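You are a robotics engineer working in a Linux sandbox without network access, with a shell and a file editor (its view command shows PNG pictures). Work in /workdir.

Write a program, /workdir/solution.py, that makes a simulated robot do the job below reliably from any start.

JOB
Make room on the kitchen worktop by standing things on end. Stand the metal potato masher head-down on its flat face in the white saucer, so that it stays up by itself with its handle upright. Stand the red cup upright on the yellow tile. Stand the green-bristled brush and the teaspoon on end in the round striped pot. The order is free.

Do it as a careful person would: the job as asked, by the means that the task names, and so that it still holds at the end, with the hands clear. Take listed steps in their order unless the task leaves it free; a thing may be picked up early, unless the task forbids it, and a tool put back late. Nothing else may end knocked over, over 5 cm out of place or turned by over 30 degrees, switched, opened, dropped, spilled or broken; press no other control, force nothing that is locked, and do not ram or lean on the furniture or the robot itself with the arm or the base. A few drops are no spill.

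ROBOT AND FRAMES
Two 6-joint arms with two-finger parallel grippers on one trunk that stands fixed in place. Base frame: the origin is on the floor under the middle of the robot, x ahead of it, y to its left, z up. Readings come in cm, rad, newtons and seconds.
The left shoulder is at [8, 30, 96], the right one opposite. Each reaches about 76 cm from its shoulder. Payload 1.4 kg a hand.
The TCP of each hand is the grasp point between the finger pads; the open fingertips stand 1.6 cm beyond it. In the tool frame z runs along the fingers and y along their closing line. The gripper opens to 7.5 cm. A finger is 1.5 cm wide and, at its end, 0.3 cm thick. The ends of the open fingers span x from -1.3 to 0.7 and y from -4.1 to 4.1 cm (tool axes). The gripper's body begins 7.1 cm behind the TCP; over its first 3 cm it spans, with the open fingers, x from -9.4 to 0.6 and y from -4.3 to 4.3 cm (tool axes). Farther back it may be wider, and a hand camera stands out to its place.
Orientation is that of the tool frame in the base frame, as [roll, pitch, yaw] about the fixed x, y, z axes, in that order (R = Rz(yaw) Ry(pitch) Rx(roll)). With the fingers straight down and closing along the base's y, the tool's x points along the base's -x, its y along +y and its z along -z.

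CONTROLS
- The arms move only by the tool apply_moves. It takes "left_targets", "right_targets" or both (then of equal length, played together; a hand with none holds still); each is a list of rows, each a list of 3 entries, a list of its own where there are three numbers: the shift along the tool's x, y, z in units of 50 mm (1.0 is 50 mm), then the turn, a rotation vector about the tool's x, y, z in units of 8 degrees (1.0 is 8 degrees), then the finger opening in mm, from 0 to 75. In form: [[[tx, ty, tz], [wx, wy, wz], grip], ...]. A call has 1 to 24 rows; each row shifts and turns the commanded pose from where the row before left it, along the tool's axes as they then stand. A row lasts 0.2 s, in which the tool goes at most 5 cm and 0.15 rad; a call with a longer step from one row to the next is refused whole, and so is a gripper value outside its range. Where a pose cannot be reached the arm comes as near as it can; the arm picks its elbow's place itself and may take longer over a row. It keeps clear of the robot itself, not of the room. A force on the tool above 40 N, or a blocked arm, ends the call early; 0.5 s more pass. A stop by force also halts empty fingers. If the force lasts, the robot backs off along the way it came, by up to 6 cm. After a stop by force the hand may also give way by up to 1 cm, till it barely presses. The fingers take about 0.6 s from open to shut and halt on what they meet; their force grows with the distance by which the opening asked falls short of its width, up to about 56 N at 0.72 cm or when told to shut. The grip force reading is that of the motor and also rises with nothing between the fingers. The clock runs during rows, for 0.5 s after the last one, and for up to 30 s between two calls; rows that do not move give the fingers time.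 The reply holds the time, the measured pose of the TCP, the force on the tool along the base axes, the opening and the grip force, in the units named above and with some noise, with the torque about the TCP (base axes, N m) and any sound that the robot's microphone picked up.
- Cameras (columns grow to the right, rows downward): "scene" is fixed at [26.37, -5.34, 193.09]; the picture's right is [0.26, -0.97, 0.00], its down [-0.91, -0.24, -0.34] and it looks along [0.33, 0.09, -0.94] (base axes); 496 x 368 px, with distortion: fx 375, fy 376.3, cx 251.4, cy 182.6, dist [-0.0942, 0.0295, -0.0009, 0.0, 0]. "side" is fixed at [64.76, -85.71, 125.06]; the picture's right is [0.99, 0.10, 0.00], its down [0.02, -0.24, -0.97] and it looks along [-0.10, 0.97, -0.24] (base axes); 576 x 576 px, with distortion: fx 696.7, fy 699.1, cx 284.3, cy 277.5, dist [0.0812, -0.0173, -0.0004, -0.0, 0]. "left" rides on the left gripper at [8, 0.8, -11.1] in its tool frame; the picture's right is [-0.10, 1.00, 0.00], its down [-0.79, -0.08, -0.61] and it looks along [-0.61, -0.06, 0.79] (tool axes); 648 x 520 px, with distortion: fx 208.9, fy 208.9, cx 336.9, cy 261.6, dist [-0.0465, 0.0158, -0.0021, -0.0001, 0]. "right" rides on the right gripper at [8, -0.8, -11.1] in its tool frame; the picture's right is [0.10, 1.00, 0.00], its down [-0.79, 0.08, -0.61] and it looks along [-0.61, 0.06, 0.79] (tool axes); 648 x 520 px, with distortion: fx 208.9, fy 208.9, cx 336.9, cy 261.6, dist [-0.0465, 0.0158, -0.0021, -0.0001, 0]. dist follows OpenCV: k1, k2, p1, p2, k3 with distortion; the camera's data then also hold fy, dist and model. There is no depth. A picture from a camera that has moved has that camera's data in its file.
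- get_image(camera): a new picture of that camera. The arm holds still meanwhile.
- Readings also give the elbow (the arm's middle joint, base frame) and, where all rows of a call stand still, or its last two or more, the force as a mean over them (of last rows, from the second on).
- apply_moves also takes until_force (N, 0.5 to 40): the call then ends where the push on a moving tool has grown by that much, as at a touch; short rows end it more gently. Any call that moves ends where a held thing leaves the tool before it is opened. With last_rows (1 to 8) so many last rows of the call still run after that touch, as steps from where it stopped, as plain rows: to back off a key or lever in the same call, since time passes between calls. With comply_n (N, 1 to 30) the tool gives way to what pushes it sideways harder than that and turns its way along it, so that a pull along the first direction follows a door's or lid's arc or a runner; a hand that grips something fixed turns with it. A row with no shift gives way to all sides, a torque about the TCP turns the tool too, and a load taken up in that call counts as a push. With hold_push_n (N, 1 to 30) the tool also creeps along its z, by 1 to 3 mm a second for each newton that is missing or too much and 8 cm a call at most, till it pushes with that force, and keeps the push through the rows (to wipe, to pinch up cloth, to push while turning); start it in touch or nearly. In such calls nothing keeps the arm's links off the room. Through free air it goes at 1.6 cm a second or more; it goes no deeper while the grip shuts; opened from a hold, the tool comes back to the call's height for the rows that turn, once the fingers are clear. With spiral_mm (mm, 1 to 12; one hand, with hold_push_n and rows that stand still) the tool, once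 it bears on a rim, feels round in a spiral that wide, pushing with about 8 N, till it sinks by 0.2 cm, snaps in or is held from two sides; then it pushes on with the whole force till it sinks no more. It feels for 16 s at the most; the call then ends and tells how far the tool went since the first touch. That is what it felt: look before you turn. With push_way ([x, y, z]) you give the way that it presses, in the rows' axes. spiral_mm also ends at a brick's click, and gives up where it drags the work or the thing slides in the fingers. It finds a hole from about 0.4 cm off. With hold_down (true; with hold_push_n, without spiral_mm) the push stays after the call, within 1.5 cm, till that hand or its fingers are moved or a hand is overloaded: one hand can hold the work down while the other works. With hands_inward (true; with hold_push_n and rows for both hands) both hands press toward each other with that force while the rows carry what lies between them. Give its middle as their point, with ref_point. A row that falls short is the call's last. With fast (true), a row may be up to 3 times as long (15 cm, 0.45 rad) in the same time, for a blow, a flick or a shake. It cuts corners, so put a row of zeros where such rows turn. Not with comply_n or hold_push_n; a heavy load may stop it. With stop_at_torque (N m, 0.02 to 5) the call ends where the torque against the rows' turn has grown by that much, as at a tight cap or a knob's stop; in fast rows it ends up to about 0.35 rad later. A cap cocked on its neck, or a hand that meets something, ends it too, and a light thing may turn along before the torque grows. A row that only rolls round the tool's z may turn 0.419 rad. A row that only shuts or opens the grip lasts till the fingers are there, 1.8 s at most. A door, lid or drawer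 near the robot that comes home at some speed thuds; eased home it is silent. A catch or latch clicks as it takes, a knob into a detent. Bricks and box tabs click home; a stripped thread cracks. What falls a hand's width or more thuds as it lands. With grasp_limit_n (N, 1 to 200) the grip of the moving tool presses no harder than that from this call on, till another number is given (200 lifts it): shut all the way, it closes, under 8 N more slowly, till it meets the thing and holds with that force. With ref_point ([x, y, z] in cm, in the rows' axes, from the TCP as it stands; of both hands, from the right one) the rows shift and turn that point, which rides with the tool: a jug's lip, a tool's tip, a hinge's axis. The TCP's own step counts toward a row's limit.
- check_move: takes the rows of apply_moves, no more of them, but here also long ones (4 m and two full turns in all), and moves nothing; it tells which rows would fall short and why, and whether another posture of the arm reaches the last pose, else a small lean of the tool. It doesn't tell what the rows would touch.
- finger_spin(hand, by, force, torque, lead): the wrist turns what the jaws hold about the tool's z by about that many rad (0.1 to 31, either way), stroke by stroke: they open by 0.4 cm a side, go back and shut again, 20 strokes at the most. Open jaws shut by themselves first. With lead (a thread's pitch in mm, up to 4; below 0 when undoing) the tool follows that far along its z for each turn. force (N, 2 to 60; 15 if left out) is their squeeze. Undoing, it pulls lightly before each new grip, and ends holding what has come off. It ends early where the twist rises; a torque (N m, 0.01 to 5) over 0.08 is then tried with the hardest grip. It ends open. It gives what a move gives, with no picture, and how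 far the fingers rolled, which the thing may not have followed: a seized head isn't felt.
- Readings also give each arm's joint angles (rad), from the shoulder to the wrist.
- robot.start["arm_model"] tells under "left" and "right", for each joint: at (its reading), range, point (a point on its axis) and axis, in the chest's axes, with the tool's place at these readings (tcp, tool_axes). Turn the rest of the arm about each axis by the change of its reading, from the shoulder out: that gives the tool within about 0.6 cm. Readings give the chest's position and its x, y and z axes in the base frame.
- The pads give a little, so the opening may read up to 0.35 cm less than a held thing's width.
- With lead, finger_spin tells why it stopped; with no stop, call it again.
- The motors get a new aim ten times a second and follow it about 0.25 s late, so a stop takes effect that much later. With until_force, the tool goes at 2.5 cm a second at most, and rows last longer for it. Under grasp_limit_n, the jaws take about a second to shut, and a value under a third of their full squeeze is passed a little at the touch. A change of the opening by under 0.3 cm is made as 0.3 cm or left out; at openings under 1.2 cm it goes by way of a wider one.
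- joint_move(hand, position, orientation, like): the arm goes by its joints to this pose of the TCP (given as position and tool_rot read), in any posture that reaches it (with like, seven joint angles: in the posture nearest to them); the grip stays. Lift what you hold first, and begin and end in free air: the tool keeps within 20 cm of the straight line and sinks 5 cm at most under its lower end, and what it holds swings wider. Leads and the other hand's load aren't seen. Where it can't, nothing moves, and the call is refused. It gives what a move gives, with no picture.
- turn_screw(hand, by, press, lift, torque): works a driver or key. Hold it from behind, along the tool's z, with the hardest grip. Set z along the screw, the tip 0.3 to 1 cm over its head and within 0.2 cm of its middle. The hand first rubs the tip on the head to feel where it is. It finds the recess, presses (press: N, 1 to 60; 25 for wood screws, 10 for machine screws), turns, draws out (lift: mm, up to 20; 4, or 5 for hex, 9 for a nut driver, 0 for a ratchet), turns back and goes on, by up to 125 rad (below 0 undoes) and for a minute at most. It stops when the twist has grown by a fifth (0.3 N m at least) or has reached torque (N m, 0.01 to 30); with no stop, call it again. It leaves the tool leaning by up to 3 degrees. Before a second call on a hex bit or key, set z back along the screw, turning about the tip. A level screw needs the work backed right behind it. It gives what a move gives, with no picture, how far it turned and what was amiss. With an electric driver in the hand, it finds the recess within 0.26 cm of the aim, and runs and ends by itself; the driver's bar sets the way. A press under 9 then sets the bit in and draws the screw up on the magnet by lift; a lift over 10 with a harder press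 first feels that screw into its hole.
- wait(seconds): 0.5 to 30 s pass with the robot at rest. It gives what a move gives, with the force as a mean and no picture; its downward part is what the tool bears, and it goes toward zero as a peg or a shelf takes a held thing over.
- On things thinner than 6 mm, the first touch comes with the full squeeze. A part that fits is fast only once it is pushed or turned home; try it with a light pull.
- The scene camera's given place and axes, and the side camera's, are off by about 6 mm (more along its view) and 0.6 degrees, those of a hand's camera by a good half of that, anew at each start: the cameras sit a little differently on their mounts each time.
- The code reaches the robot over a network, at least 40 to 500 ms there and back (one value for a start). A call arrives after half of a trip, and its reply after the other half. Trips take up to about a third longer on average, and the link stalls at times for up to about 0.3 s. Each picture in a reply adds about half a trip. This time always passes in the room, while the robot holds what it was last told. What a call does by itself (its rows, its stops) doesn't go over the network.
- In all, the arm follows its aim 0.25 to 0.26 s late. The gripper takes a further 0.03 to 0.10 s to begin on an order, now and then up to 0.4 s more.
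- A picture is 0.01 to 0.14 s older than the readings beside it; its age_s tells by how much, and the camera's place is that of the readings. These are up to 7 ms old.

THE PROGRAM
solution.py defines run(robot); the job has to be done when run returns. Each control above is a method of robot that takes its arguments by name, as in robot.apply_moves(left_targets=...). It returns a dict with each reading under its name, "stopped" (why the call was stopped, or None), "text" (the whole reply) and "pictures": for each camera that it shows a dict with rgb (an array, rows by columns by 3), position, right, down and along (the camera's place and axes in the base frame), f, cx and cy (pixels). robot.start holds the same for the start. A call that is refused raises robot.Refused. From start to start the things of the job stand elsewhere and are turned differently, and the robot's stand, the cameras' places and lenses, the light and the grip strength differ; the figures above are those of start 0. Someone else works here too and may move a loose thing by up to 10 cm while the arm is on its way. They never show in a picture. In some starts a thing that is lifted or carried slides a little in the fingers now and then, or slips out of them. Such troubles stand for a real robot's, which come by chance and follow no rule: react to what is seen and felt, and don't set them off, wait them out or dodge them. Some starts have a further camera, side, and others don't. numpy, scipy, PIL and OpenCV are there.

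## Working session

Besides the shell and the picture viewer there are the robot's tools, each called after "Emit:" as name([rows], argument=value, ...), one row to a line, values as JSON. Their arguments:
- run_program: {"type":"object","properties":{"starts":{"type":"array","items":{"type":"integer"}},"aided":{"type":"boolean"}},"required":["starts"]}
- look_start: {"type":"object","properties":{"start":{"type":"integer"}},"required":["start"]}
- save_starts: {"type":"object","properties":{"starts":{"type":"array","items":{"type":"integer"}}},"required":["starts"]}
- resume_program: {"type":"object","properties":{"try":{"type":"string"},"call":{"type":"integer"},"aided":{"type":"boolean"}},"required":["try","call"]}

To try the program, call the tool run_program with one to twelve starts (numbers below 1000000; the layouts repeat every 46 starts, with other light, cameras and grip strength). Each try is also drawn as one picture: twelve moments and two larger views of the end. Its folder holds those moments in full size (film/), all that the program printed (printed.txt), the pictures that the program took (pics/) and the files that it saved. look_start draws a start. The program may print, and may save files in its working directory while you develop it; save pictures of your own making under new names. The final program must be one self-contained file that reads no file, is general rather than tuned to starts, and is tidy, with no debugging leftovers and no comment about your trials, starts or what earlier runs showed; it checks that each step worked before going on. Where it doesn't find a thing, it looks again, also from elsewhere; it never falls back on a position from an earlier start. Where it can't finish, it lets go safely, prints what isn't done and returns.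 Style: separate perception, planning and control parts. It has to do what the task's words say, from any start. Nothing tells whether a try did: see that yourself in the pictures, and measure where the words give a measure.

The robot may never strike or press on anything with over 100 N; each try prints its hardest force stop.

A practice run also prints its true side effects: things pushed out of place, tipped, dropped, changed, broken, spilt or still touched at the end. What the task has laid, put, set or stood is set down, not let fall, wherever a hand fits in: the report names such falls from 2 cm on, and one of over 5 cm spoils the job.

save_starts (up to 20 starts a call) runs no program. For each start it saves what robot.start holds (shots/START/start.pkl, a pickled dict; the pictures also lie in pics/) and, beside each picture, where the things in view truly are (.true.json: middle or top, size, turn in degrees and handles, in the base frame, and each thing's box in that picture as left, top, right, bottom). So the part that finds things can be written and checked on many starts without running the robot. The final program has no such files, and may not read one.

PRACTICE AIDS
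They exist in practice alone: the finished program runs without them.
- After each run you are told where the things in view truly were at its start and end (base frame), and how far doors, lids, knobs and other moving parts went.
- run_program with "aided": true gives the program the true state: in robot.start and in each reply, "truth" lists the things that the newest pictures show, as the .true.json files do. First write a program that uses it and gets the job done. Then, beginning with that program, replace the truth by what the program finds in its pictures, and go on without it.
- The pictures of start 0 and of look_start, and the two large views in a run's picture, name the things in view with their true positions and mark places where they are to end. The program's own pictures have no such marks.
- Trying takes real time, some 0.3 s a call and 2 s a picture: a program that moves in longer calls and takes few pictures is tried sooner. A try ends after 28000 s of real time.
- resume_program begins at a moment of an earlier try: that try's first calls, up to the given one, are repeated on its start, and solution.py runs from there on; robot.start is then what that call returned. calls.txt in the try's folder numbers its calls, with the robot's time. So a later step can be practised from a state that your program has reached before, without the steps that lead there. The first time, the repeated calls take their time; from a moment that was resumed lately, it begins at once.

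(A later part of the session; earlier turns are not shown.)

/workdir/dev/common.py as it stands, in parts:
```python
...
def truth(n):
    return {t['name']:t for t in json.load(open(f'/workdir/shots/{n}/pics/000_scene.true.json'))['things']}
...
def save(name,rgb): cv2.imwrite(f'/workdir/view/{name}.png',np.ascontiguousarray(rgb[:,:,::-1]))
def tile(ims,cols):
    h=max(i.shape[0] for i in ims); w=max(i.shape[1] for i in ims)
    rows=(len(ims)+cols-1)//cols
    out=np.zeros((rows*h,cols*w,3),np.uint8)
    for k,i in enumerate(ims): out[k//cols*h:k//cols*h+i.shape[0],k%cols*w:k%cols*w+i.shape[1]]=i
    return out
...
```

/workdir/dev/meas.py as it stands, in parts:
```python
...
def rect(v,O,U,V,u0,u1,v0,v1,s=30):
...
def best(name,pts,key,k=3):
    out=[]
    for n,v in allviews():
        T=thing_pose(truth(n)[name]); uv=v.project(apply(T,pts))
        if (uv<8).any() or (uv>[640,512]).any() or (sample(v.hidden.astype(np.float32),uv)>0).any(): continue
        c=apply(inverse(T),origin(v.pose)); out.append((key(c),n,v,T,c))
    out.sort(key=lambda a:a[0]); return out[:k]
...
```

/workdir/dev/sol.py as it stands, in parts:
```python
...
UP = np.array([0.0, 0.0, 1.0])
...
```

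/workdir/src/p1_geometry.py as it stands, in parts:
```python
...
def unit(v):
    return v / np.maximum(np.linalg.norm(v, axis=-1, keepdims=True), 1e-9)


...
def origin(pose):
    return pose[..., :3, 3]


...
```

View /workdir/view/z.png

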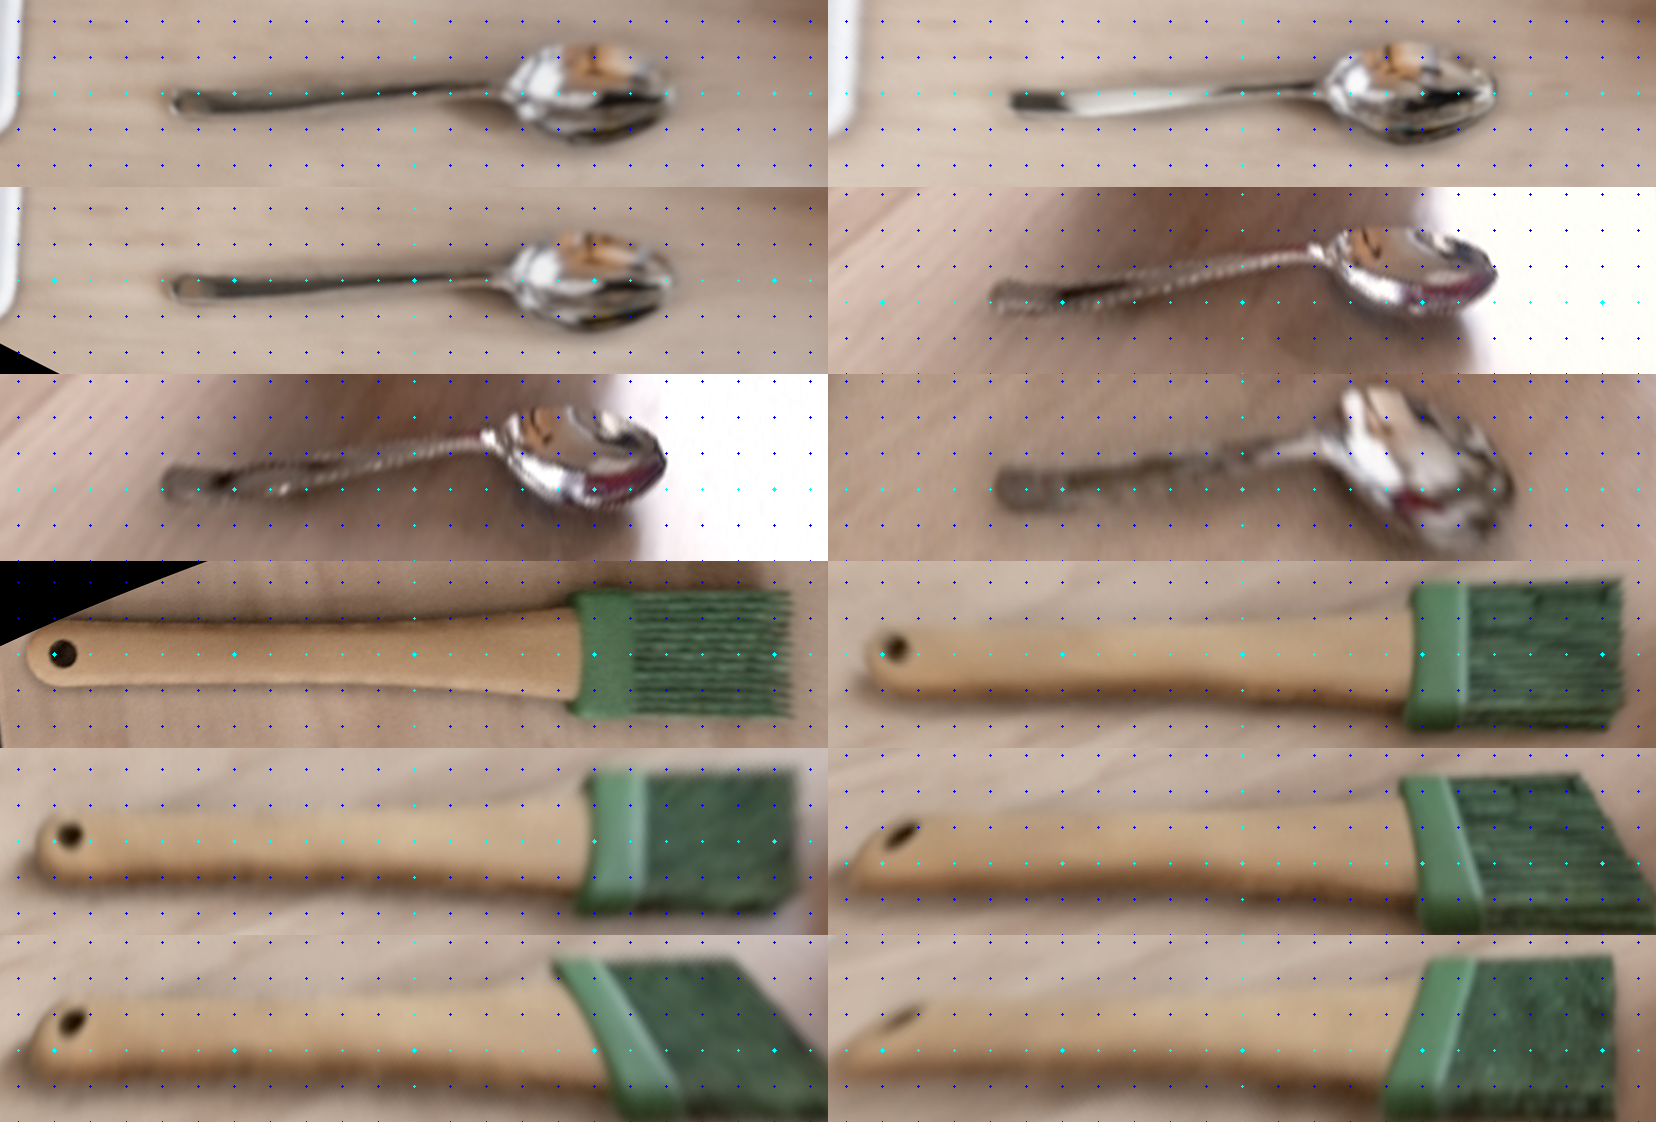

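```bash
cd /workdir && ls && wc -l src/* dev/*.py && cat dev/build.sh
```

```text
dev
pics
runs
shots
solution.py
src
start0
view
   23 src/p0_header.py
  148 src/p1_geometry.py
  222 src/p2_calib.py
   18 src/p3_tmp.py
   94 dev/ba0.py
   28 dev/cal1.py
   27 dev/cal2.py
   29 dev/cal3.py
   15 dev/common.py
   10 dev/explore1.py
   39 dev/explore2.py
   31 dev/explore_base.py
   26 dev/fit0.py
   31 dev/kin0.py
   32 dev/meas.py
  411 dev/sol.py
 1184 total
#!/bin/bash
cd /workdir; cat src/p*.py > dev/sol.py
```

```bash
cd /workdir && cat src/p0_header.py src/p1_geometry.py src/p2_calib.py src/p3_tmp.py
```

```text
"""Stand a masher in a saucer, a cup on a tile, and a brush and a teaspoon in a pot.

Lengths are in cm and angles in rad. A pose is a 4 x 4 matrix in the base frame;
most functions take whole arrays of poses at once.
"""
import itertools
from dataclasses import dataclass, field

import cv2
import numpy as np
from scipy import ndimage, sparse
from scipy.spatial.transform import Rotation

HANDS = ("left", "right")
WORKTOP = 91.0
UP = np.array([0.0, 0.0, 1.0])
DEG = np.pi / 180


class Setback(Exception):
    """A step did not work out; the job looks again and decides anew."""


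# ======================================================================
# Geometry and kinematics
# ======================================================================

def unit(v):
    return v / np.maximum(np.linalg.norm(v, axis=-1, keepdims=True), 1e-9)


def shift(x, y=None, z=None):
    """Translation by a vector, or by three numbers."""
    v = np.asarray(x, float) if y is None else np.stack(np.broadcast_arrays(x, y, z), -1)
    pose = np.tile(np.eye(4), v.shape[:-1] + (1, 1))
    pose[..., :3, 3] = v
    return pose


def turn(axis, angle):
    """Rotation about the axis 'x', 'y' or 'z'."""
    i, j = {"x": (1, 2), "y": (2, 0), "z": (0, 1)}[axis]
    pose = np.tile(np.eye(4), np.shape(angle) + (1, 1))
    pose[..., i, i] = pose[..., j, j] = np.cos(angle)
    pose[..., j, i] = np.sin(angle)
    pose[..., i, j] = -np.sin(angle)
    return pose


def screw(twist):
    """Pose from six numbers: a translation and a rotation vector."""
    twist = np.asarray(twist, float)
    pose = shift(twist[..., :3])
    matrices = Rotation.from_rotvec(twist[..., 3:].reshape(-1, 3)).as_matrix()
    pose[..., :3, :3] = matrices.reshape(twist.shape[:-1] + (3, 3))
    return pose


def unscrew(pose):
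    vectors = Rotation.from_matrix(pose[..., :3, :3].reshape(-1, 3, 3)).as_rotvec()
    return np.concatenate([pose[..., :3, 3], vectors.reshape(pose.shape[:-2] + (3,))], -1)


def inverse(pose):
    result = np.array(pose, float)
    result[..., :3, :3] = np.swapaxes(pose[..., :3, :3], -1, -2)
    result[..., :3, 3] = -np.einsum("...ji,...j->...i", pose[..., :3, :3], pose[..., :3, 3])
    return result


def apply(pose, points):
    """Points (n, 3) or one point (3,), given in the pose's frame."""
    points = np.asarray(points, pose.dtype)
    if points.ndim == 1:
        return pose[..., :3, :3] @ points + pose[..., :3, 3]
    return points @ np.swapaxes(pose[..., :3, :3], -1, -2) + pose[..., None, :3, 3]


def origin(pose):
    return pose[..., :3, 3]


def apart(a, b):
    """Level distance between two poses."""
    return np.linalg.norm(a[..., :2, 3] - b[..., :2, 3], axis=-1)


def angle_between(a, b):
    return np.arccos(np.clip(np.sum(unit(a) * unit(b), -1), -1, 1))


def grid(*axes):
    """Every combination of the axes' values, as one flat array for each axis."""
    return [a.ravel() for a in np.meshgrid(*axes, indexing="ij")]


def tool_pose(position, heading, tilt, roll=0.0):
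    """Tool whose fingers are tilted from straight down toward the heading."""
    return shift(position) @ turn("z", heading) @ turn("y", np.pi - tilt) @ turn("z", roll)


@dataclass
class Arm:
    """Kinematics from an arm's joint readings: yaw, three pitches, side and roll.

    Without errors it gives the pose that the robot reads, with them the true one.
    errors: 6 joint offsets, 3 sags of the pitch joints, 3 for a shift of the whole arm.
    """
    hand: str
    errors: np.ndarray = field(default_factory=lambda: np.zeros(12))

    SHOULDER, UPPER, FORE, WRIST, TOOL = 2.0, 26.4, (-6.0, 0, 24.5), 7.4, (4.4, 0, 16.65)
    LOW = np.array([-2.5, -1.53, 0.3, -1.535, -1.535, -2.059])
    HIGH = np.array([2.5, 2.05, 3.05, 1.535, 1.535, 2.059])
    HOME = np.array([0, 0.137, 2.065, 0.935, 0, 0])

    def __post_init__(self):
        """The position readings are about right at home, in spite of the offsets."""
        self.side = 1 if self.hand == "left" else -1
        self.base = np.array([6.0, 30.0 * self.side, 96.0])
        drift = origin(self._chain(self.HOME + self._offset(self.HOME))[-1]
                       - self._chain(self.HOME)[-1])
        self.base += self.errors[9:] - drift

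    def _offset(self, q):
        pitch = np.cumsum(q[..., 1:4], -1)
        lever = np.cumsum(np.sin(pitch - [0, 0.24, 0])[..., ::-1], -1)[..., ::-1]
        offset = self.errors[:6] + np.zeros_like(q)
        offset[..., 1:4] += self.errors[6:9] * (lever - [1.5, 1.2, 0.5])
        return offset

    def _chain(self, q):
        q = np.moveaxis(q, -1, 0)
        upper = shift(self.base) @ turn("z", q[0]) @ shift(self.SHOULDER, 0, 0) @ turn("y", q[1])
        fore = upper @ shift(0, 0, self.UPPER) @ turn("y", q[2])
        wrist = fore @ shift(self.FORE) @ turn("y", q[3])
        knuckle = wrist @ shift(0, 0, self.WRIST) @ turn("x", q[4])
        return upper, fore, wrist, knuckle @ turn("z", q[5]) @ shift(self.TOOL)

    def links(self, q):
        """Poses of upper arm, forearm, wrist and tool."""
        q = np.asarray(q, float)
        return self._chain(q + self._offset(q))

    def tool(self, q):
        return self.links(q)[-1]

    def joints(self, tool):
        """Joint readings for tool poses, nan where the arm is too short."""
        x, y, z = np.moveaxis(apply(tool, -np.array(self.TOOL)) - self.base, -1, 0)
        yaw = np.arctan2(y, x)
        m = turn("z", -yaw) @ tool
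        pitch = (np.arctan2(m[..., 0, 2], m[..., 2, 2]) + 1) % (2 * np.pi) - 1
        side = -np.arcsin(np.clip(m[..., 1, 2], -1, 1))
        roll = np.arctan2(m[..., 1, 0], m[..., 1, 1])
        out = np.hypot(x, y) - self.SHOULDER - self.WRIST * np.sin(pitch)
        up = z - self.WRIST * np.cos(pitch)
        upper, fore = self.UPPER, np.linalg.norm(self.FORE)
        cosine = (out ** 2 + up ** 2 - upper ** 2 - fore ** 2) / (2 * upper * fore)
        bend = np.arccos(np.where(np.abs(cosine) <= 1, cosine, np.nan))
        shoulder = np.arctan2(out, up) - np.arctan2(fore * np.sin(bend),
                                                    upper + fore * np.cos(bend))
        elbow = bend + np.arctan2(-self.FORE[0], self.FORE[2])
        q = np.stack([yaw, shoulder, elbow, pitch - shoulder - elbow, side, roll], -1)
        return q - self._offset(q - self._offset(q))

    def leeway(self, q):
        """How far the joints are from their ends; below zero where out of reach."""
        return np.nan_to_num(np.minimum(q - self.LOW, self.HIGH - q).min(-1), nan=-1.0)


# ======================================================================
# Perception: cameras and their calibration
# ======================================================================

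class View:
    """A picture with its lens, the camera's given pose and its calibrated pose."""

    def __init__(self, camera, picture):
        self.camera = camera
        self.rgb = np.ascontiguousarray(picture["rgb"][..., :3], np.uint8)
        self.focal = (picture["f"], picture.get("fy", picture["f"]))
        self.centre = (picture["cx"], picture["cy"])
        self.dist = [float(d) for d in picture.get("dist", np.zeros(5))]
        u, _, vt = np.linalg.svd(np.array([picture[k] for k in ("right", "down", "along")]).T)
        self.given = shift(picture["position"])
        self.given[:3, :3] = u @ vt
        self.pose = self.given
        self.joints = None
        self.slack = np.zeros(6)
        self.hidden = np.zeros(self.rgb.shape[:2], bool)
        self.features = []
        self.maps = {}

    def pixels(self, local):
        """Pixels of points in the camera's frame; those behind it fall off the picture."""
        depth = np.maximum(local[..., 2], 1e-3)
        x, y = local[..., 0] / depth, local[..., 1] / depth
        r = np.minimum(x * x + y * y, 6)
        k1, k2, p1, p2 = self.dist[:4]
        gain = 1 + r * (k1 + k2 * r) + 2 * (p1 * y + p2 * x)
        uv = np.stack([(x * gain + p2 * r) * self.focal[0] + self.centre[0],
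                       (y * gain + p1 * r) * self.focal[1] + self.centre[1]], -1)
        return np.clip(uv, -3000, 3000).astype(np.float32)

    def project(self, points):
        return self.pixels((points - origin(self.pose)) @ self.pose[:3, :3])


class Calibration:
    """Finds where the cameras and hands truly are, by bundle adjustment.

    The readings come from the motors and are degrees off. Texture on the worktop and
    the wall is matched between pictures, and the offsets and sag of the joints, the
    cameras' mounts and a little slack for each picture are fitted to the matches.
    """

    # Planes on which pictures are straightened for matching: corner, steps, size.
    PLANES = (((100, 65, WORKTOP), (0, -0.2, 0), (-0.2, 0, 0), (600, 350)),
              ((92, 75, 150), (0, -0.25, 0), (0, 0, -0.25), (560, 260)))
    # Expected sizes of the errors: of an arm and its camera's mount, the scene camera, a picture.
    ARM_SPREAD = np.r_[np.array([0.7, 0.5, 0.5, 3, 2, 3, 0.2, 0.2, 0.2]) * DEG, np.full(3, 0.2),
                       np.full(3, 0.3), np.full(3, 0.2 * DEG)]
    SCENE_SPREAD = np.r_[0.5, 0.5, 0.8, np.full(3, 0.5 * DEG)]
    SLACK_SPREAD = np.r_[np.full(3, 0.06), np.full(3, 0.15 * DEG)]
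    SPAN = {"left": slice(0, 18), "right": slice(18, 36), "scene": slice(36, 42)}
    MATCH_NOISE, FINGER_NOISE = 0.005, 0.03
    PARTNERS, MATCHES_PER_PAIR = 8, 70

    def __init__(self, mounts):
        self.mounts = mounts
        self.errors = np.zeros(42)
        self.arms = {hand: Arm(hand) for hand in HANDS}
        self.fingertips = {}
        self.views = []
        self.matches = np.zeros((0, 9))

    def mount(self, hand):
        return self.mounts[hand] @ screw(self.errors[self.SPAN[hand]][12:])

    def _camera_poses(self, views, errors, slack):
        """Poses of views that one camera took."""
        camera = views[0].camera
        if camera not in HANDS:
            return np.array([view.given for view in views]) @ screw(errors)
        tools = Arm(camera, errors[:12]).tool([view.joints for view in views])
        return tools @ screw(slack) @ self.mounts[camera] @ screw(errors[12:])

    def place(self, view):
        """Give a new view its pose from what is known so far."""
        if view.camera in HANDS:
            view.joints = Arm(view.camera).joints(view.given @ inverse(self.mounts[view.camera]))
        errors = self.errors[self.SPAN[view.camera]]
        view.pose = self._camera_poses([view], errors, view.slack)[0]

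    def _features(self, view, plane):
        """Rays, descriptors and places of the features on a straightened picture."""
        corner, across, down = (np.array(v, float) for v in plane[:3])
        cols, rows = np.meshgrid(*map(np.arange, plane[3]))
        uv = view.project(corner + cols[..., None] * across + rows[..., None] * down)
        grey = cv2.cvtColor(view.rgb, cv2.COLOR_RGB2GRAY)
        flat = cv2.remap(grey, uv, None, cv2.INTER_CUBIC, borderMode=cv2.BORDER_REPLICATE)
        free = cv2.remap((~view.hidden).astype(np.uint8), uv, None, cv2.INTER_NEAREST)
        sift = cv2.SIFT_create(contrastThreshold=0.012)
        found = sift.detect(flat, cv2.erode(free, np.ones((9, 9), np.uint8)))
        keys = list({key.pt: key for key in found}.values())
        if len(keys) < 5:
            return None
        for key in keys:
            key.angle = 0
        keys, words = sift.compute(flat, keys)
        spots = np.array([key.pt for key in keys]) - 0.25
        places = corner + spots[:, :1] * across + spots[:, 1:] * down
        rays = unit(apply(inverse(view.pose), places))
        return rays, np.sqrt(words / words.sum(1, keepdims=True)), places.astype(np.float32)

    def _match(self, i, j):
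        """Rows of: both views' numbers, both rays, and a flag for lying on the worktop."""
        rows = [np.zeros((0, 9))]
        for a, b in zip(self.views[i].features, self.views[j].features):
            if a is None or b is None:
                continue
            cost = 2 - 2 * a[1] @ b[1].T
            gap = np.sum(a[2] ** 2, 1)[:, None] + np.sum(b[2] ** 2, 1) - 2 * a[2] @ b[2].T
            cost[gap > 14 ** 2] = 9
            best, lowest = cost.argmin(1), np.partition(cost, 1, 1)
            mutual = cost.argmin(0)[best] == np.arange(len(best))
            good = np.flatnonzero(mutual & (lowest[:, 0] < np.minimum(0.2, 0.55 * lowest[:, 1])))
            good = good[np.linspace(0, len(good) - 1, min(len(good), self.MATCHES_PER_PAIR),
                                    dtype=int)]
            rows.append(np.c_[np.tile([i, j], (len(good), 1)), a[0][good], b[0][best[good]],
                              self._bare(self.views[i], a[2][good])])
        return np.concatenate(rows)

    @staticmethod
    def _bare(view, places):
        """Whether places on a matching plane are plain wood of the worktop."""
        near = (places[:, 2] == WORKTOP) & (places[:, 0] > 38) & (places[:, 0] < 78)
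        return near & (sample(colour_map(view, "wood"), view.project(places)) > 0.8)

    def add(self, view):
        view.features = [self._features(view, plane) for plane in self.PLANES]
        new = len(self.views)
        self.views.append(view)
        pairs = [self._match(new, old) for old in range(new)
                 if np.linalg.norm(origin(view.pose) - origin(self.views[old].pose)) > 2.5]
        pairs.sort(key=len, reverse=True)
        others = [p for p in pairs[self.PARTNERS:] if len(p) and p[0, 1] == 0]
        self.matches = np.concatenate([self.matches] + pairs[:self.PARTNERS] + others)

    def _misfit(self, p1, a, p2, b):
        """Angles by which matches miss: across their epipolar line, and along it
        if they lie on the worktop."""
        base = p2 - p1 + 1e-6
        n1, n2 = np.cross(base, a), np.cross(base, b)
        across = np.sum(n1 * b, 1) / np.sqrt(np.sum(n1 ** 2 + n2 ** 2, 1))
        level = unit(base[:, :2])
        spots, blur = [], 0
        for p, ray in ((p1, a), (p2, b)):
            fall = np.minimum(ray[:, 2], -0.05)
            length = (WORKTOP - p[:, 2]) / fall
            spots.append(p[:, :2] + ray[:, :2] * length[:, None])
            blur = blur + length ** 2 * (1 + (np.sum(ray[:, :2] * level, 1) / fall) ** 2)
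        return np.stack([across, np.sum((spots[0] - spots[1]) * level, 1) / np.sqrt(blur)])

    def _match_equations(self, tolerance):
        """Weighted misfits and their derivatives by a small twist of each camera."""
        poses = np.array([view.pose for view in self.views])
        ends = self.matches[:, :2].astype(int).T
        rays = (self.matches[:, 2:5], self.matches[:, 5:8])

        def place(camera_poses, end):
            pose = camera_poses[ends[end]]
            return origin(pose), np.einsum("nij,nj->ni", pose[:, :3, :3], rays[end])

        first, second = place(poses, 0), place(poses, 1)
        misfit = self._misfit(*first, *second)
        nudged = [poses @ screw(step) for step in np.eye(6) * 1e-6]
        slopes = np.stack([self._misfit(*place(p, 0), *second) for p in nudged]
                          + [self._misfit(*first, *place(p, 1)) for p in nudged], -1)
        weight = 1 / (1 + np.cumsum(misfit ** 2, 0) / tolerance ** 2) / self.MATCH_NOISE
        weight[1] *= self.matches[:, 8]
        slopes = (slopes - misfit[..., None]) * weight[..., None] / 1e-6
        columns = np.tile((ends.T[:, :, None] * 6 + np.arange(6)).ravel(), 2)
        matrix = sparse.csr_matrix((slopes.ravel(), columns, np.arange(0, slopes.size + 1, 12)),
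                                   shape=(misfit.size, 6 * len(poses)))
        return (matrix.T @ matrix).toarray(), matrix.T @ (misfit * weight).ravel()

    def _pose_slopes(self):
        """Derivatives of the views' poses by the errors and by their slack."""
        count = len(self.views)
        slopes = np.zeros((count, 6, 42 + 6 * count))
        for camera, span in self.SPAN.items():
            numbers = [n for n, view in enumerate(self.views) if view.camera == camera]
            if not numbers:
                continue
            views, errors = [self.views[n] for n in numbers], self.errors[span]
            slack = np.array([view.slack for view in views])
            nudged = [self._camera_poses(views, errors + step, slack)
                      for step in np.eye(len(errors)) * 1e-6]
            nudged += [self._camera_poses(views, errors, slack + step) for step in np.eye(6) * 1e-6]
            twists = unscrew(inverse(np.array([view.pose for view in views])) @ np.array(nudged))
            for n, twist in zip(numbers, twists.transpose(1, 2, 0) / 1e-6):
                slopes[n, :, span] = twist[:, :-6]
                slopes[n, :, 42 + 6 * n:48 + 6 * n] = twist[:, -6:]
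        return slopes.reshape(6 * count, -1)

    def adjust(self, tolerances):
        """One Gauss-Newton step for each tolerance, beyond which a match counts as wrong."""
        spread = np.r_[self.ARM_SPREAD, self.ARM_SPREAD, self.SCENE_SPREAD,
                       np.tile(self.SLACK_SPREAD, len(self.views))]
        for tolerance in tolerances:
            x = np.concatenate([self.errors] + [view.slack for view in self.views])
            chain = self._pose_slopes()
            normal, gradient = self._match_equations(tolerance)
            normal = chain.T @ normal @ chain + np.diag(spread ** -2)
            gradient = chain.T @ gradient + x / spread ** 2
            for hand, (point, seen) in self.fingertips.items():
                part = slice(self.SPAN[hand].start + 12, self.SPAN[hand].stop)
                nudged = self.mounts[hand] @ screw(x[part] + np.eye(6) * 1e-6)
                now = apply(inverse(self.mount(hand)), point)
                slopes = (apply(inverse(nudged), point) - now).T / 1e-6 / self.FINGER_NOISE
                normal[part, part] += slopes.T @ slopes
                gradient[part] += slopes.T @ (now - seen) / self.FINGER_NOISE
            x -= np.linalg.solve(normal, gradient)
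            self.errors = x[:42]
            self.arms = {hand: Arm(hand, x[self.SPAN[hand]][:12]) for hand in HANDS}
            for view, slack in zip(self.views, x[42:].reshape(-1, 6)):
                view.slack = slack
                errors = self.errors[self.SPAN[view.camera]]
                view.pose = self._camera_poses([view], errors, slack)[0]


def sample(image, uv):
    flat = uv.reshape(-1, 2)
    if not len(flat): return np.zeros(uv.shape[:-1]+image.shape[2:],np.float32)
    pad = -len(flat) % 1024
    flat = np.concatenate([flat, np.zeros((pad, 2), np.float32)]).reshape(-1, 1024, 2)
    out = cv2.remap(image, flat, None, cv2.INTER_LINEAR)
    out = out.reshape((-1,) + image.shape[2:])
    return out[:len(out) - pad].reshape(uv.shape[:-1] + image.shape[2:])
def colour_map(view, kind):
    if kind in view.maps: return view.maps[kind]
    L=np.log(cv2.GaussianBlur(view.rgb,(0,0),1).astype(np.float32)+12)
    x,y=grid(np.arange(38,78,1.),np.arange(-28,28,1.))
    uv=view.project(np.c_[x,y,np.full(len(x),WORKTOP)])
    ok=sample((~view.hidden).astype(np.float32),uv)>.99
    ref=np.median(sample(L,uv)[ok],0) if ok.sum()>20 else np.log([170,140,120])
    D=L-ref; c=np.hypot(D[...,0]-D[...,1],(D[...,0]+D[...,1])/2-D[...,2])
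    m=((c<.12)&(abs(D.mean(2))<.45)).astype(np.float32)
    view.maps[kind]=cv2.blur(m,(9,9)); return view.maps[kind]
```

```bash
cd /workdir && cat dev/common.py dev/cal1.py dev/meas.py dev/explore2.py; ls runs runs/006_start9 | head -40; ls view | head -80
```

```text
import pickle, json, numpy as np, cv2, glob, os
def load(n): return pickle.load(open(f'/workdir/shots/{n}/start.pkl','rb'))
def truth(n):
    return {t['name']:t for t in json.load(open(f'/workdir/shots/{n}/pics/000_scene.true.json'))['things']}
def starts(): return sorted(int(os.path.basename(p)) for p in glob.glob('/workdir/shots/*'))
def save(name,rgb): cv2.imwrite(f'/workdir/view/{name}.png',np.ascontiguousarray(rgb[:,:,::-1]))
def tile(ims,cols):
    h=max(i.shape[0] for i in ims); w=max(i.shape[1] for i in ims)
    rows=(len(ims)+cols-1)//cols
    out=np.zeros((rows*h,cols*w,3),np.uint8)
    for k,i in enumerate(ims): out[k//cols*h:k//cols*h+i.shape[0],k%cols*w:k%cols*w+i.shape[1]]=i
    return out
def ortho(v,z=91.,x0=85,y0=45,w=850,h=520,s=.1):
    c,r=np.meshgrid(np.arange(w),np.arange(h)); X=np.stack([x0-r*s,y0-c*s,np.full(c.shape,z)],-1)
    return cv2.remap(v.rgb,v.project(X),None,cv2.INTER_CUBIC)
from common import *; from sol import *; import sys,time
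np.set_printoptions(precision=2,suppress=True,linewidth=200)
def readpose(r,h):
    T=shift(r[h+'_position']); T[:3,:3]=Rotation.from_euler('xyz',r[h+'_tool_rot']).as_matrix(); return T
def gripmask():
    m=np.zeros((520,648),np.uint8)
    cv2.fillPoly(m,[np.array([(270,225),(295,225),(295,330),(385,330),(385,222),(410,222),(535,340),(490,420),(450,520),(240,520),(200,400),(160,345)])],1)
    return m>0
def calib(run,sel=None):
    st,log=pickle.load(open(run+'/log.pkl','rb'))
    C=Calibration({h:inverse(readpose(st,h))@View(h,st['pictures'][h]).given for h in HANDS})
    for k,r in enumerate(log):
        (c,p),=r['pictures'].items()
        if c=='side' or (sel is not None and k not in sel): continue
        v=View(c,p); v.truth=r.get('truth'); v.k=k
        if c in HANDS: v.hidden=gripmask()
        C.place(v); C.add(v)
    C.adjust([.05,.03,.02,.01,.006,.004,.003,.003,.003]); return C
def report(C):
    for h in HANDS:
        e=C.errors[C.SPAN[h]]; sl=np.array([v.slack for v in C.views if v.camera==h])
        print(' ',h[0],e[:6]/DEG,'sag',e[6:9]/DEG,'base',e[9:12],'mount',e[12:15],e[15:]/DEG,'slack',abs(sl[:,:3]).mean(0),abs(sl[:,3:]).mean(0)/DEG)
    print('  scene',C.errors[36:39],C.errors[39:]/DEG)
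if __name__=='__main__':
    from cal2 import anchor
    for run in sys.argv[1:]:
        t=time.time(); C=calib(run); print(run,len(C.matches),round(time.time()-t),'off',anchor(C,int(run.split('start')[1])).ravel()); report(C)
        pickle.dump(C,open(run+'/cal.pkl','wb'))
from cal1 import *
def thing_pose(t): return shift(*t['centre'][:2],91)@turn('z',t['yaw']*DEG)
def rect(v,O,U,V,u0,u1,v0,v1,s=30):
    c,r=np.meshgrid(np.arange(int((u1-u0)*s)),np.arange(int((v1-v0)*s)))
    X=O+(u0+c[...,None]/s)*U+(v1-r[...,None]/s)*V
    im=cv2.remap(v.rgb,v.project(X),None,cv2.INTER_CUBIC)
    im=np.clip((im/255.)**.75*255,0,255).astype(np.uint8)
    for a in range(int(np.ceil(u0)),int(u1)+1):
        for b in range(int(np.ceil(v0)),int(v1)+1):
            cv2.circle(im,(int((a-u0)*s),int((v1-b)*s)),2 if a%5==0 and b%5==0 else 1,(0,0,255) if a and b else (0,255,255),-1)
    return im
def allviews():
    for run,n in (('006_start9',9),('006_start10',10),('005_start7',7),('005_start13',13),('005_start3',3)):
        C=pickle.load(open(f'../runs/{run}/cal.pkl','rb'))
        for v in C.views:
            if v.camera!='scene': yield n,v
def best(name,pts,key,k=3):
    out=[]
    for n,v in allviews():
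        T=thing_pose(truth(n)[name]); uv=v.project(apply(T,pts))
        if (uv<8).any() or (uv>[640,512]).any() or (sample(v.hidden.astype(np.float32),uv)>0).any(): continue
        c=apply(inverse(T),origin(v.pose)); out.append((key(c),n,v,T,c))
    out.sort(key=lambda a:a[0]); return out[:k]
if __name__=='__main__':
    ims=[]
    for name,L,z in (('teaspoon',7,.7),('pastry brush',10.3,.6)):
        pts=np.array([[x,0,z] for x in np.linspace(-L,L,7)])
        for _,n,v,T,c in best(name,pts,lambda c:np.linalg.norm(c)**2/c[2],3):
            print(name,n,c); ims.append(rect(v,apply(T,[0,0,z]),T[:3,0],T[:3,1],-11.5,11.5,-2.6,2.6,36))
        for _,n,v,T,c in best(name,pts,lambda c:np.linalg.norm(c)**3*c[2]/c[1]**2,3):
            print(name,'side',n,c); ims.append(rect(v,origin(T),T[:3,0],UP,-11.5,11.5,-2,3.2,36))
    save('z',tile(ims,2))
import pickle
def readpose(r,h):
    T=shift(r[h+'_position']); T[:3,:3]=Rotation.from_euler('xyz',r[h+'_tool_rot']).as_matrix(); return T
PTS=np.array([[0,4,1.6],[0,-4,1.6],[9.5,0,-11],[-9,5,-7],[-9,-5,-7],[0,7,-6],[0,-7,-6],[-4,0,-17]])
def okq(h,q):
    if not ((q>JOINT_MIN+.06)&(q<JOINT_MAX-.06)).all(): return False
    P=apply(forward(h,q),PTS); s=1 if h=='left' else -1
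    return P[:,2].min()>101 and (P[:,1]*s).min()>10 and (P[:,1]*s).max()<58 and P[:,0].min()>22 and P[:,0].max()<76 and P[:,2].max()<132 and not ((P[:,0]>52)&(abs(P[:,1]-2)<9)).any()
def plan(h,seed,n):
    rng=np.random.default_rng(seed); s=1 if h=='left' else -1
    q=backward(h,tool_pose([33,30*s,110],0,25*DEG)); out=[q]
    while len(out)<n:
        T=tool_pose([rng.uniform(30,74),s*rng.uniform(12,50),rng.uniform(102,118)],s*rng.uniform(-90,30)*DEG,rng.uniform(10,75)*DEG,rng.uniform(-100,100)*DEG)
        q2=backward(h,T)
        if np.isnan(q2).any() or not all(okq(h,q+(q2-q)*a) for a in np.linspace(0.05,1,15)): continue
        if (T@MOUNT)[2,2]>-.05 or (T@MOUNT)[1,2]*s>.4: continue
        out.append(q2); q=q2
    return out
MOUNT=screw([8.04,0.79,-11.07,-0.4965,-0.5473,1.6014])
def run(robot):
    cmd={h:readpose(robot.start,h) for h in HANDS}; log=[]; moves=[]
    def go(T):
        q0={h:backward(h,cmd[h]) for h in T}; n=1
        while True:
            P={h:forward(h,np.linspace(q0[h],T[h],n+1)) for h in T}
            S={h:unscrew(inverse(P[h][:-1])@P[h][1:]) for h in T}
            if all(np.linalg.norm(s[:,:3],axis=1).max()<3 and np.linalg.norm(s[:,3:],axis=1).max()<.13 for s in S.values()): break
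            n+=1
        rows={h:[[list(s[:3]/5),list(s[3:]/8/DEG),75] for s in S[h]]+[[[0,0,0],[0,0,0],75]] for h in T}
        for i in range(0,n+1,24): r=robot.apply_moves(**{h+'_targets':rows[h][i:i+24] for h in T})
        for h in T: cmd[h]=P[h][-1]
        if r['stopped'] or 'reach' in r['text']: print(r['text'])
        moves.append((q0,T,r))
    log.append(robot.get_image(camera='scene'))
    go({h:backward(h,tool_pose([29,30*s,101],0,0)) for h,s in(('left',1),('right',-1))})
    for a,b in zip(plan('left',1,32),plan('right',2,32)):
        go({'left':a,'right':b})
        for h in HANDS: log.append(robot.get_image(camera=h))
    pickle.dump((robot.start,log),open('log.pkl','wb')); pickle.dump(moves,open('moves.pkl','wb'))
runs:
004_start2
005_start13
005_start3
005_start7
006_start10
006_start9

runs/006_start9:
cal.pkl
calls.txt
film
film.png
log.pkl
loose.pkl
moves.pkl
pics
printed.txt
solution.py
scenes.png
sides.png
z.png
z2.png
```

View /workdir/start0/pics/000_scene.png

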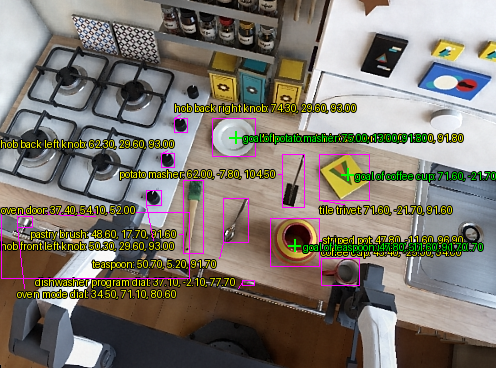

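View /workdir/start0/pics/000_side.png

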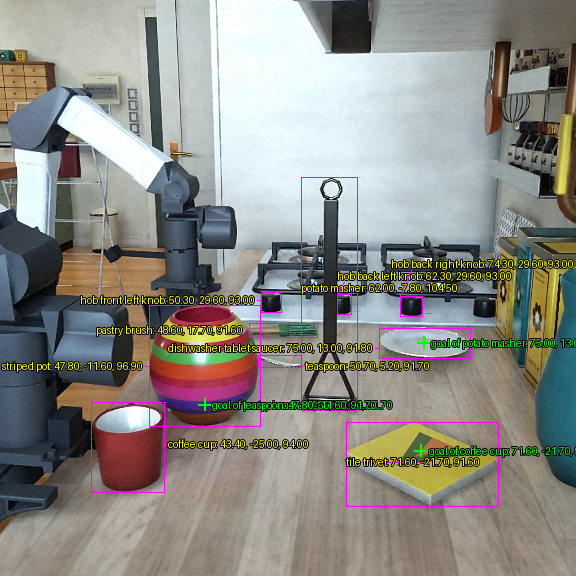

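```bash
cd /workdir/dev && export OMP_NUM_THREADS=1 OPENBLAS_NUM_THREADS=1 && cat > m2.py <<'E'
from meas import *
ims=[]
for name,R,H,s in (('striped pot',6.3,11.8,24),('coffee cup',3.2,6,36)):
    pts=np.array([[R*np.cos(a),R*np.sin(a),z] for a in np.arange(6) for z in (0,H)])
    b=best(name,pts,lambda c:np.linalg.norm(c)*(1+3*abs(c[2]-H/2)/np.linalg.norm(c[:2])),3)
    for _,n,v,T,c in b:
        print(name,n,c); d=unit((origin(T)-origin(v.pose))*[1,1,0]); U=np.cross(d,UP)
        ims.append(rect(v,origin(T),U,UP,-200/s,200/s,-80/s,340/s,s))
save('z',tile(ims,3))
print(truth(0))
E
python m2.py
```

```text
striped pot 10 [-42.31  -9.96  16.42]
striped pot 10 [ 30.38 -18.52  19.94]
striped pot 9 [ 30.23 -17.84  20.24]
coffee cup 3 [ -1.84 -14.84  16.53]
coffee cup 10 [ -1.34 -12.81  16.29]
coffee cup 3 [ -9.9  -17.47  18.67]
{'potato masher': {'name': 'potato masher', 'centre': [62.0, -7.8, 104.5], 'size': [6.6, 3.5, 27.0], 'yaw': 0.0, 'tilt': 0, 'foot_top_z': [91.0, 118.0], 'box': [282, 154, 304, 207]}, 'dishwasher tablet saucer': {'name': 'dishwasher tablet saucer', 'centre': [75.0, 13.0, 91.8], 'size': [13.0, 13.0, 1.6], 'yaw': -90.0, 'tilt': 0, 'foot_top_z': [91.0, 92.6], 'box': [212, 118, 255, 156]}, 'coffee cup': {'name': 'coffee cup', 'centre': [43.4, -25.0, 94.0], 'size': [10.3, 6.4, 6.0], 'yaw': 106.0, 'tilt': 0, 'foot_top_z': [91.0, 97.0], 'handles': [[42.2, -20.7, 94.4]], 'box': [321, 258, 359, 285]}, 'tile trivet': {'name': 'tile trivet', 'centre': [71.6, -21.7, 91.6], 'size': [10.5, 10.5, 1.2], 'yaw': 136.0, 'tilt': 0, 'foot_top_z': [91.0, 92.2], 'box': [319, 154, 369, 200]}, 'pastry brush': {'name': 'pastry brush', 'centre': [48.6, 17.7, 91.6], 'size': [20.6, 3.6, 1.1], 'yaw': 10.0, 'tilt': 0, 'foot_top_z': [91.0, 92.1], 'handles': [[44.8, 17.0, 91.5]],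 'box': [183, 180, 203, 253]}, 'striped pot': {'name': 'striped pot', 'centre': [47.8, -11.6, 96.9], 'size': [12.6, 12.0, 11.8], 'yaw': -90.0, 'tilt': 0, 'foot_top_z': [91.0, 102.8], 'box': [270, 218, 319, 266]}, 'teaspoon': {'name': 'teaspoon', 'centre': [50.7, 5.2, 91.7], 'size': [14.0, 2.9, 1.4], 'yaw': 171.0, 'tilt': 0, 'foot_top_z': [91.0, 92.4], 'handles': [[52.6, 4.9, 91.7]], 'box': [223, 198, 248, 242]}, 'oven temperature dial': {'name': 'oven temperature dial', 'centre': [34.5, 37.1, 80.6], 'handles': [[34.2, 37.1, 80.6]], 'moves': 'turns', 'axis': [1.0, 0.0, 0.0], 'pivot': [35.6, 37.1, 80.6], 'now': 0.0, 'shut_open': [0.0, 260.0]}, 'dishwasher start button': {'name': 'dishwasher start button', 'centre': [38.0, -30.1, 77.1], 'handles': [[37.8, -30.1, 77.1]], 'moves': 'slides', 'axis': [1.0, 0.0, 0.0], 'now': -0.0, 'shut_open': [0.0, 0.2]}, 'hob front left knob': {'name': 'hob front left knob', 'centre': [50.3, 29.6, 93.0], 'handles': [[50.3, 29.6, 93.3]], 'moves': 'turns', 'axis': [0.0, 0.0, -1.0], 'pivot': [50.3, 29.6, 91.6], 'now': 0.0, 'shut_open': [0.0, 160.0], 'box': [146, 190, 161, 205]}, 'dishwasher power button': {'name': 'dishwasher power button', 'centre': [38.0, 3.9, 77.1], 'handles': [[37.8, 3.9, 77.1]], 'moves': 'slides', 'axis': [1.0, 0.0, 0.0], 'now': -0.0, 'shut_open': [0.0, 0.2]}, 'dishwasher program dial': {'name': 'dishwasher program dial', 'centre': [37.1, -2.1, 77.7], 'handles': [[36.8, -2.1, 77.7]], 'moves': 'turns', 'axis': [1.0, 0.0, 0.0], 'pivot': [38.2, -2.1, 77.7], 'now': 0.0, 'shut_open': [0.0, 240.0], 'box': [242, 280, 254, 285]}, 'hob back left knob': {'name': 'hob back left knob', 'centre': [62.3, 29.6, 93.0], 'handles': [[62.3, 29.6, 93.3]], 'moves': 'turns', 'axis': [0.0, 0.0, -1.0], 'pivot': [62.3, 29.6, 91.6], 'now': 0.0, 'shut_open':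 [0.0, 160.0], 'box': [161, 153, 174, 167]}, 'oven mode dial': {'name': 'oven mode dial', 'centre': [34.5, 71.1, 80.6], 'handles': [[34.2, 71.1, 80.6]], 'moves': 'turns', 'axis': [1.0, 0.0, 0.0], 'pivot': [35.6, 71.1, 80.6], 'now': 0.0, 'shut_open': [0.0, 270.0], 'box': [17, 216, 32, 227]}, 'hob back right knob': {'name': 'hob back right knob', 'centre': [74.3, 29.6, 93.0], 'handles': [[74.3, 29.6, 93.3]], 'moves': 'turns', 'axis': [0.0, 0.0, -1.0], 'pivot': [74.3, 29.6, 91.6], 'now': 0.0, 'shut_open': [0.0, 160.0], 'box': [174, 118, 187, 132]}, 'oven door': {'name': 'oven door', 'centre': [37.4, 54.1, 52.0], 'handles': [[30.6, 54.1, 71.5]], 'moves': 'turns', 'axis': [0.0, -1.0, 0.0], 'pivot': [36.1, 54.1, 28.2], 'now': -0.0, 'shut_open': [0.0, 88.0], 'box': [1, 212, 189, 278]}}
```

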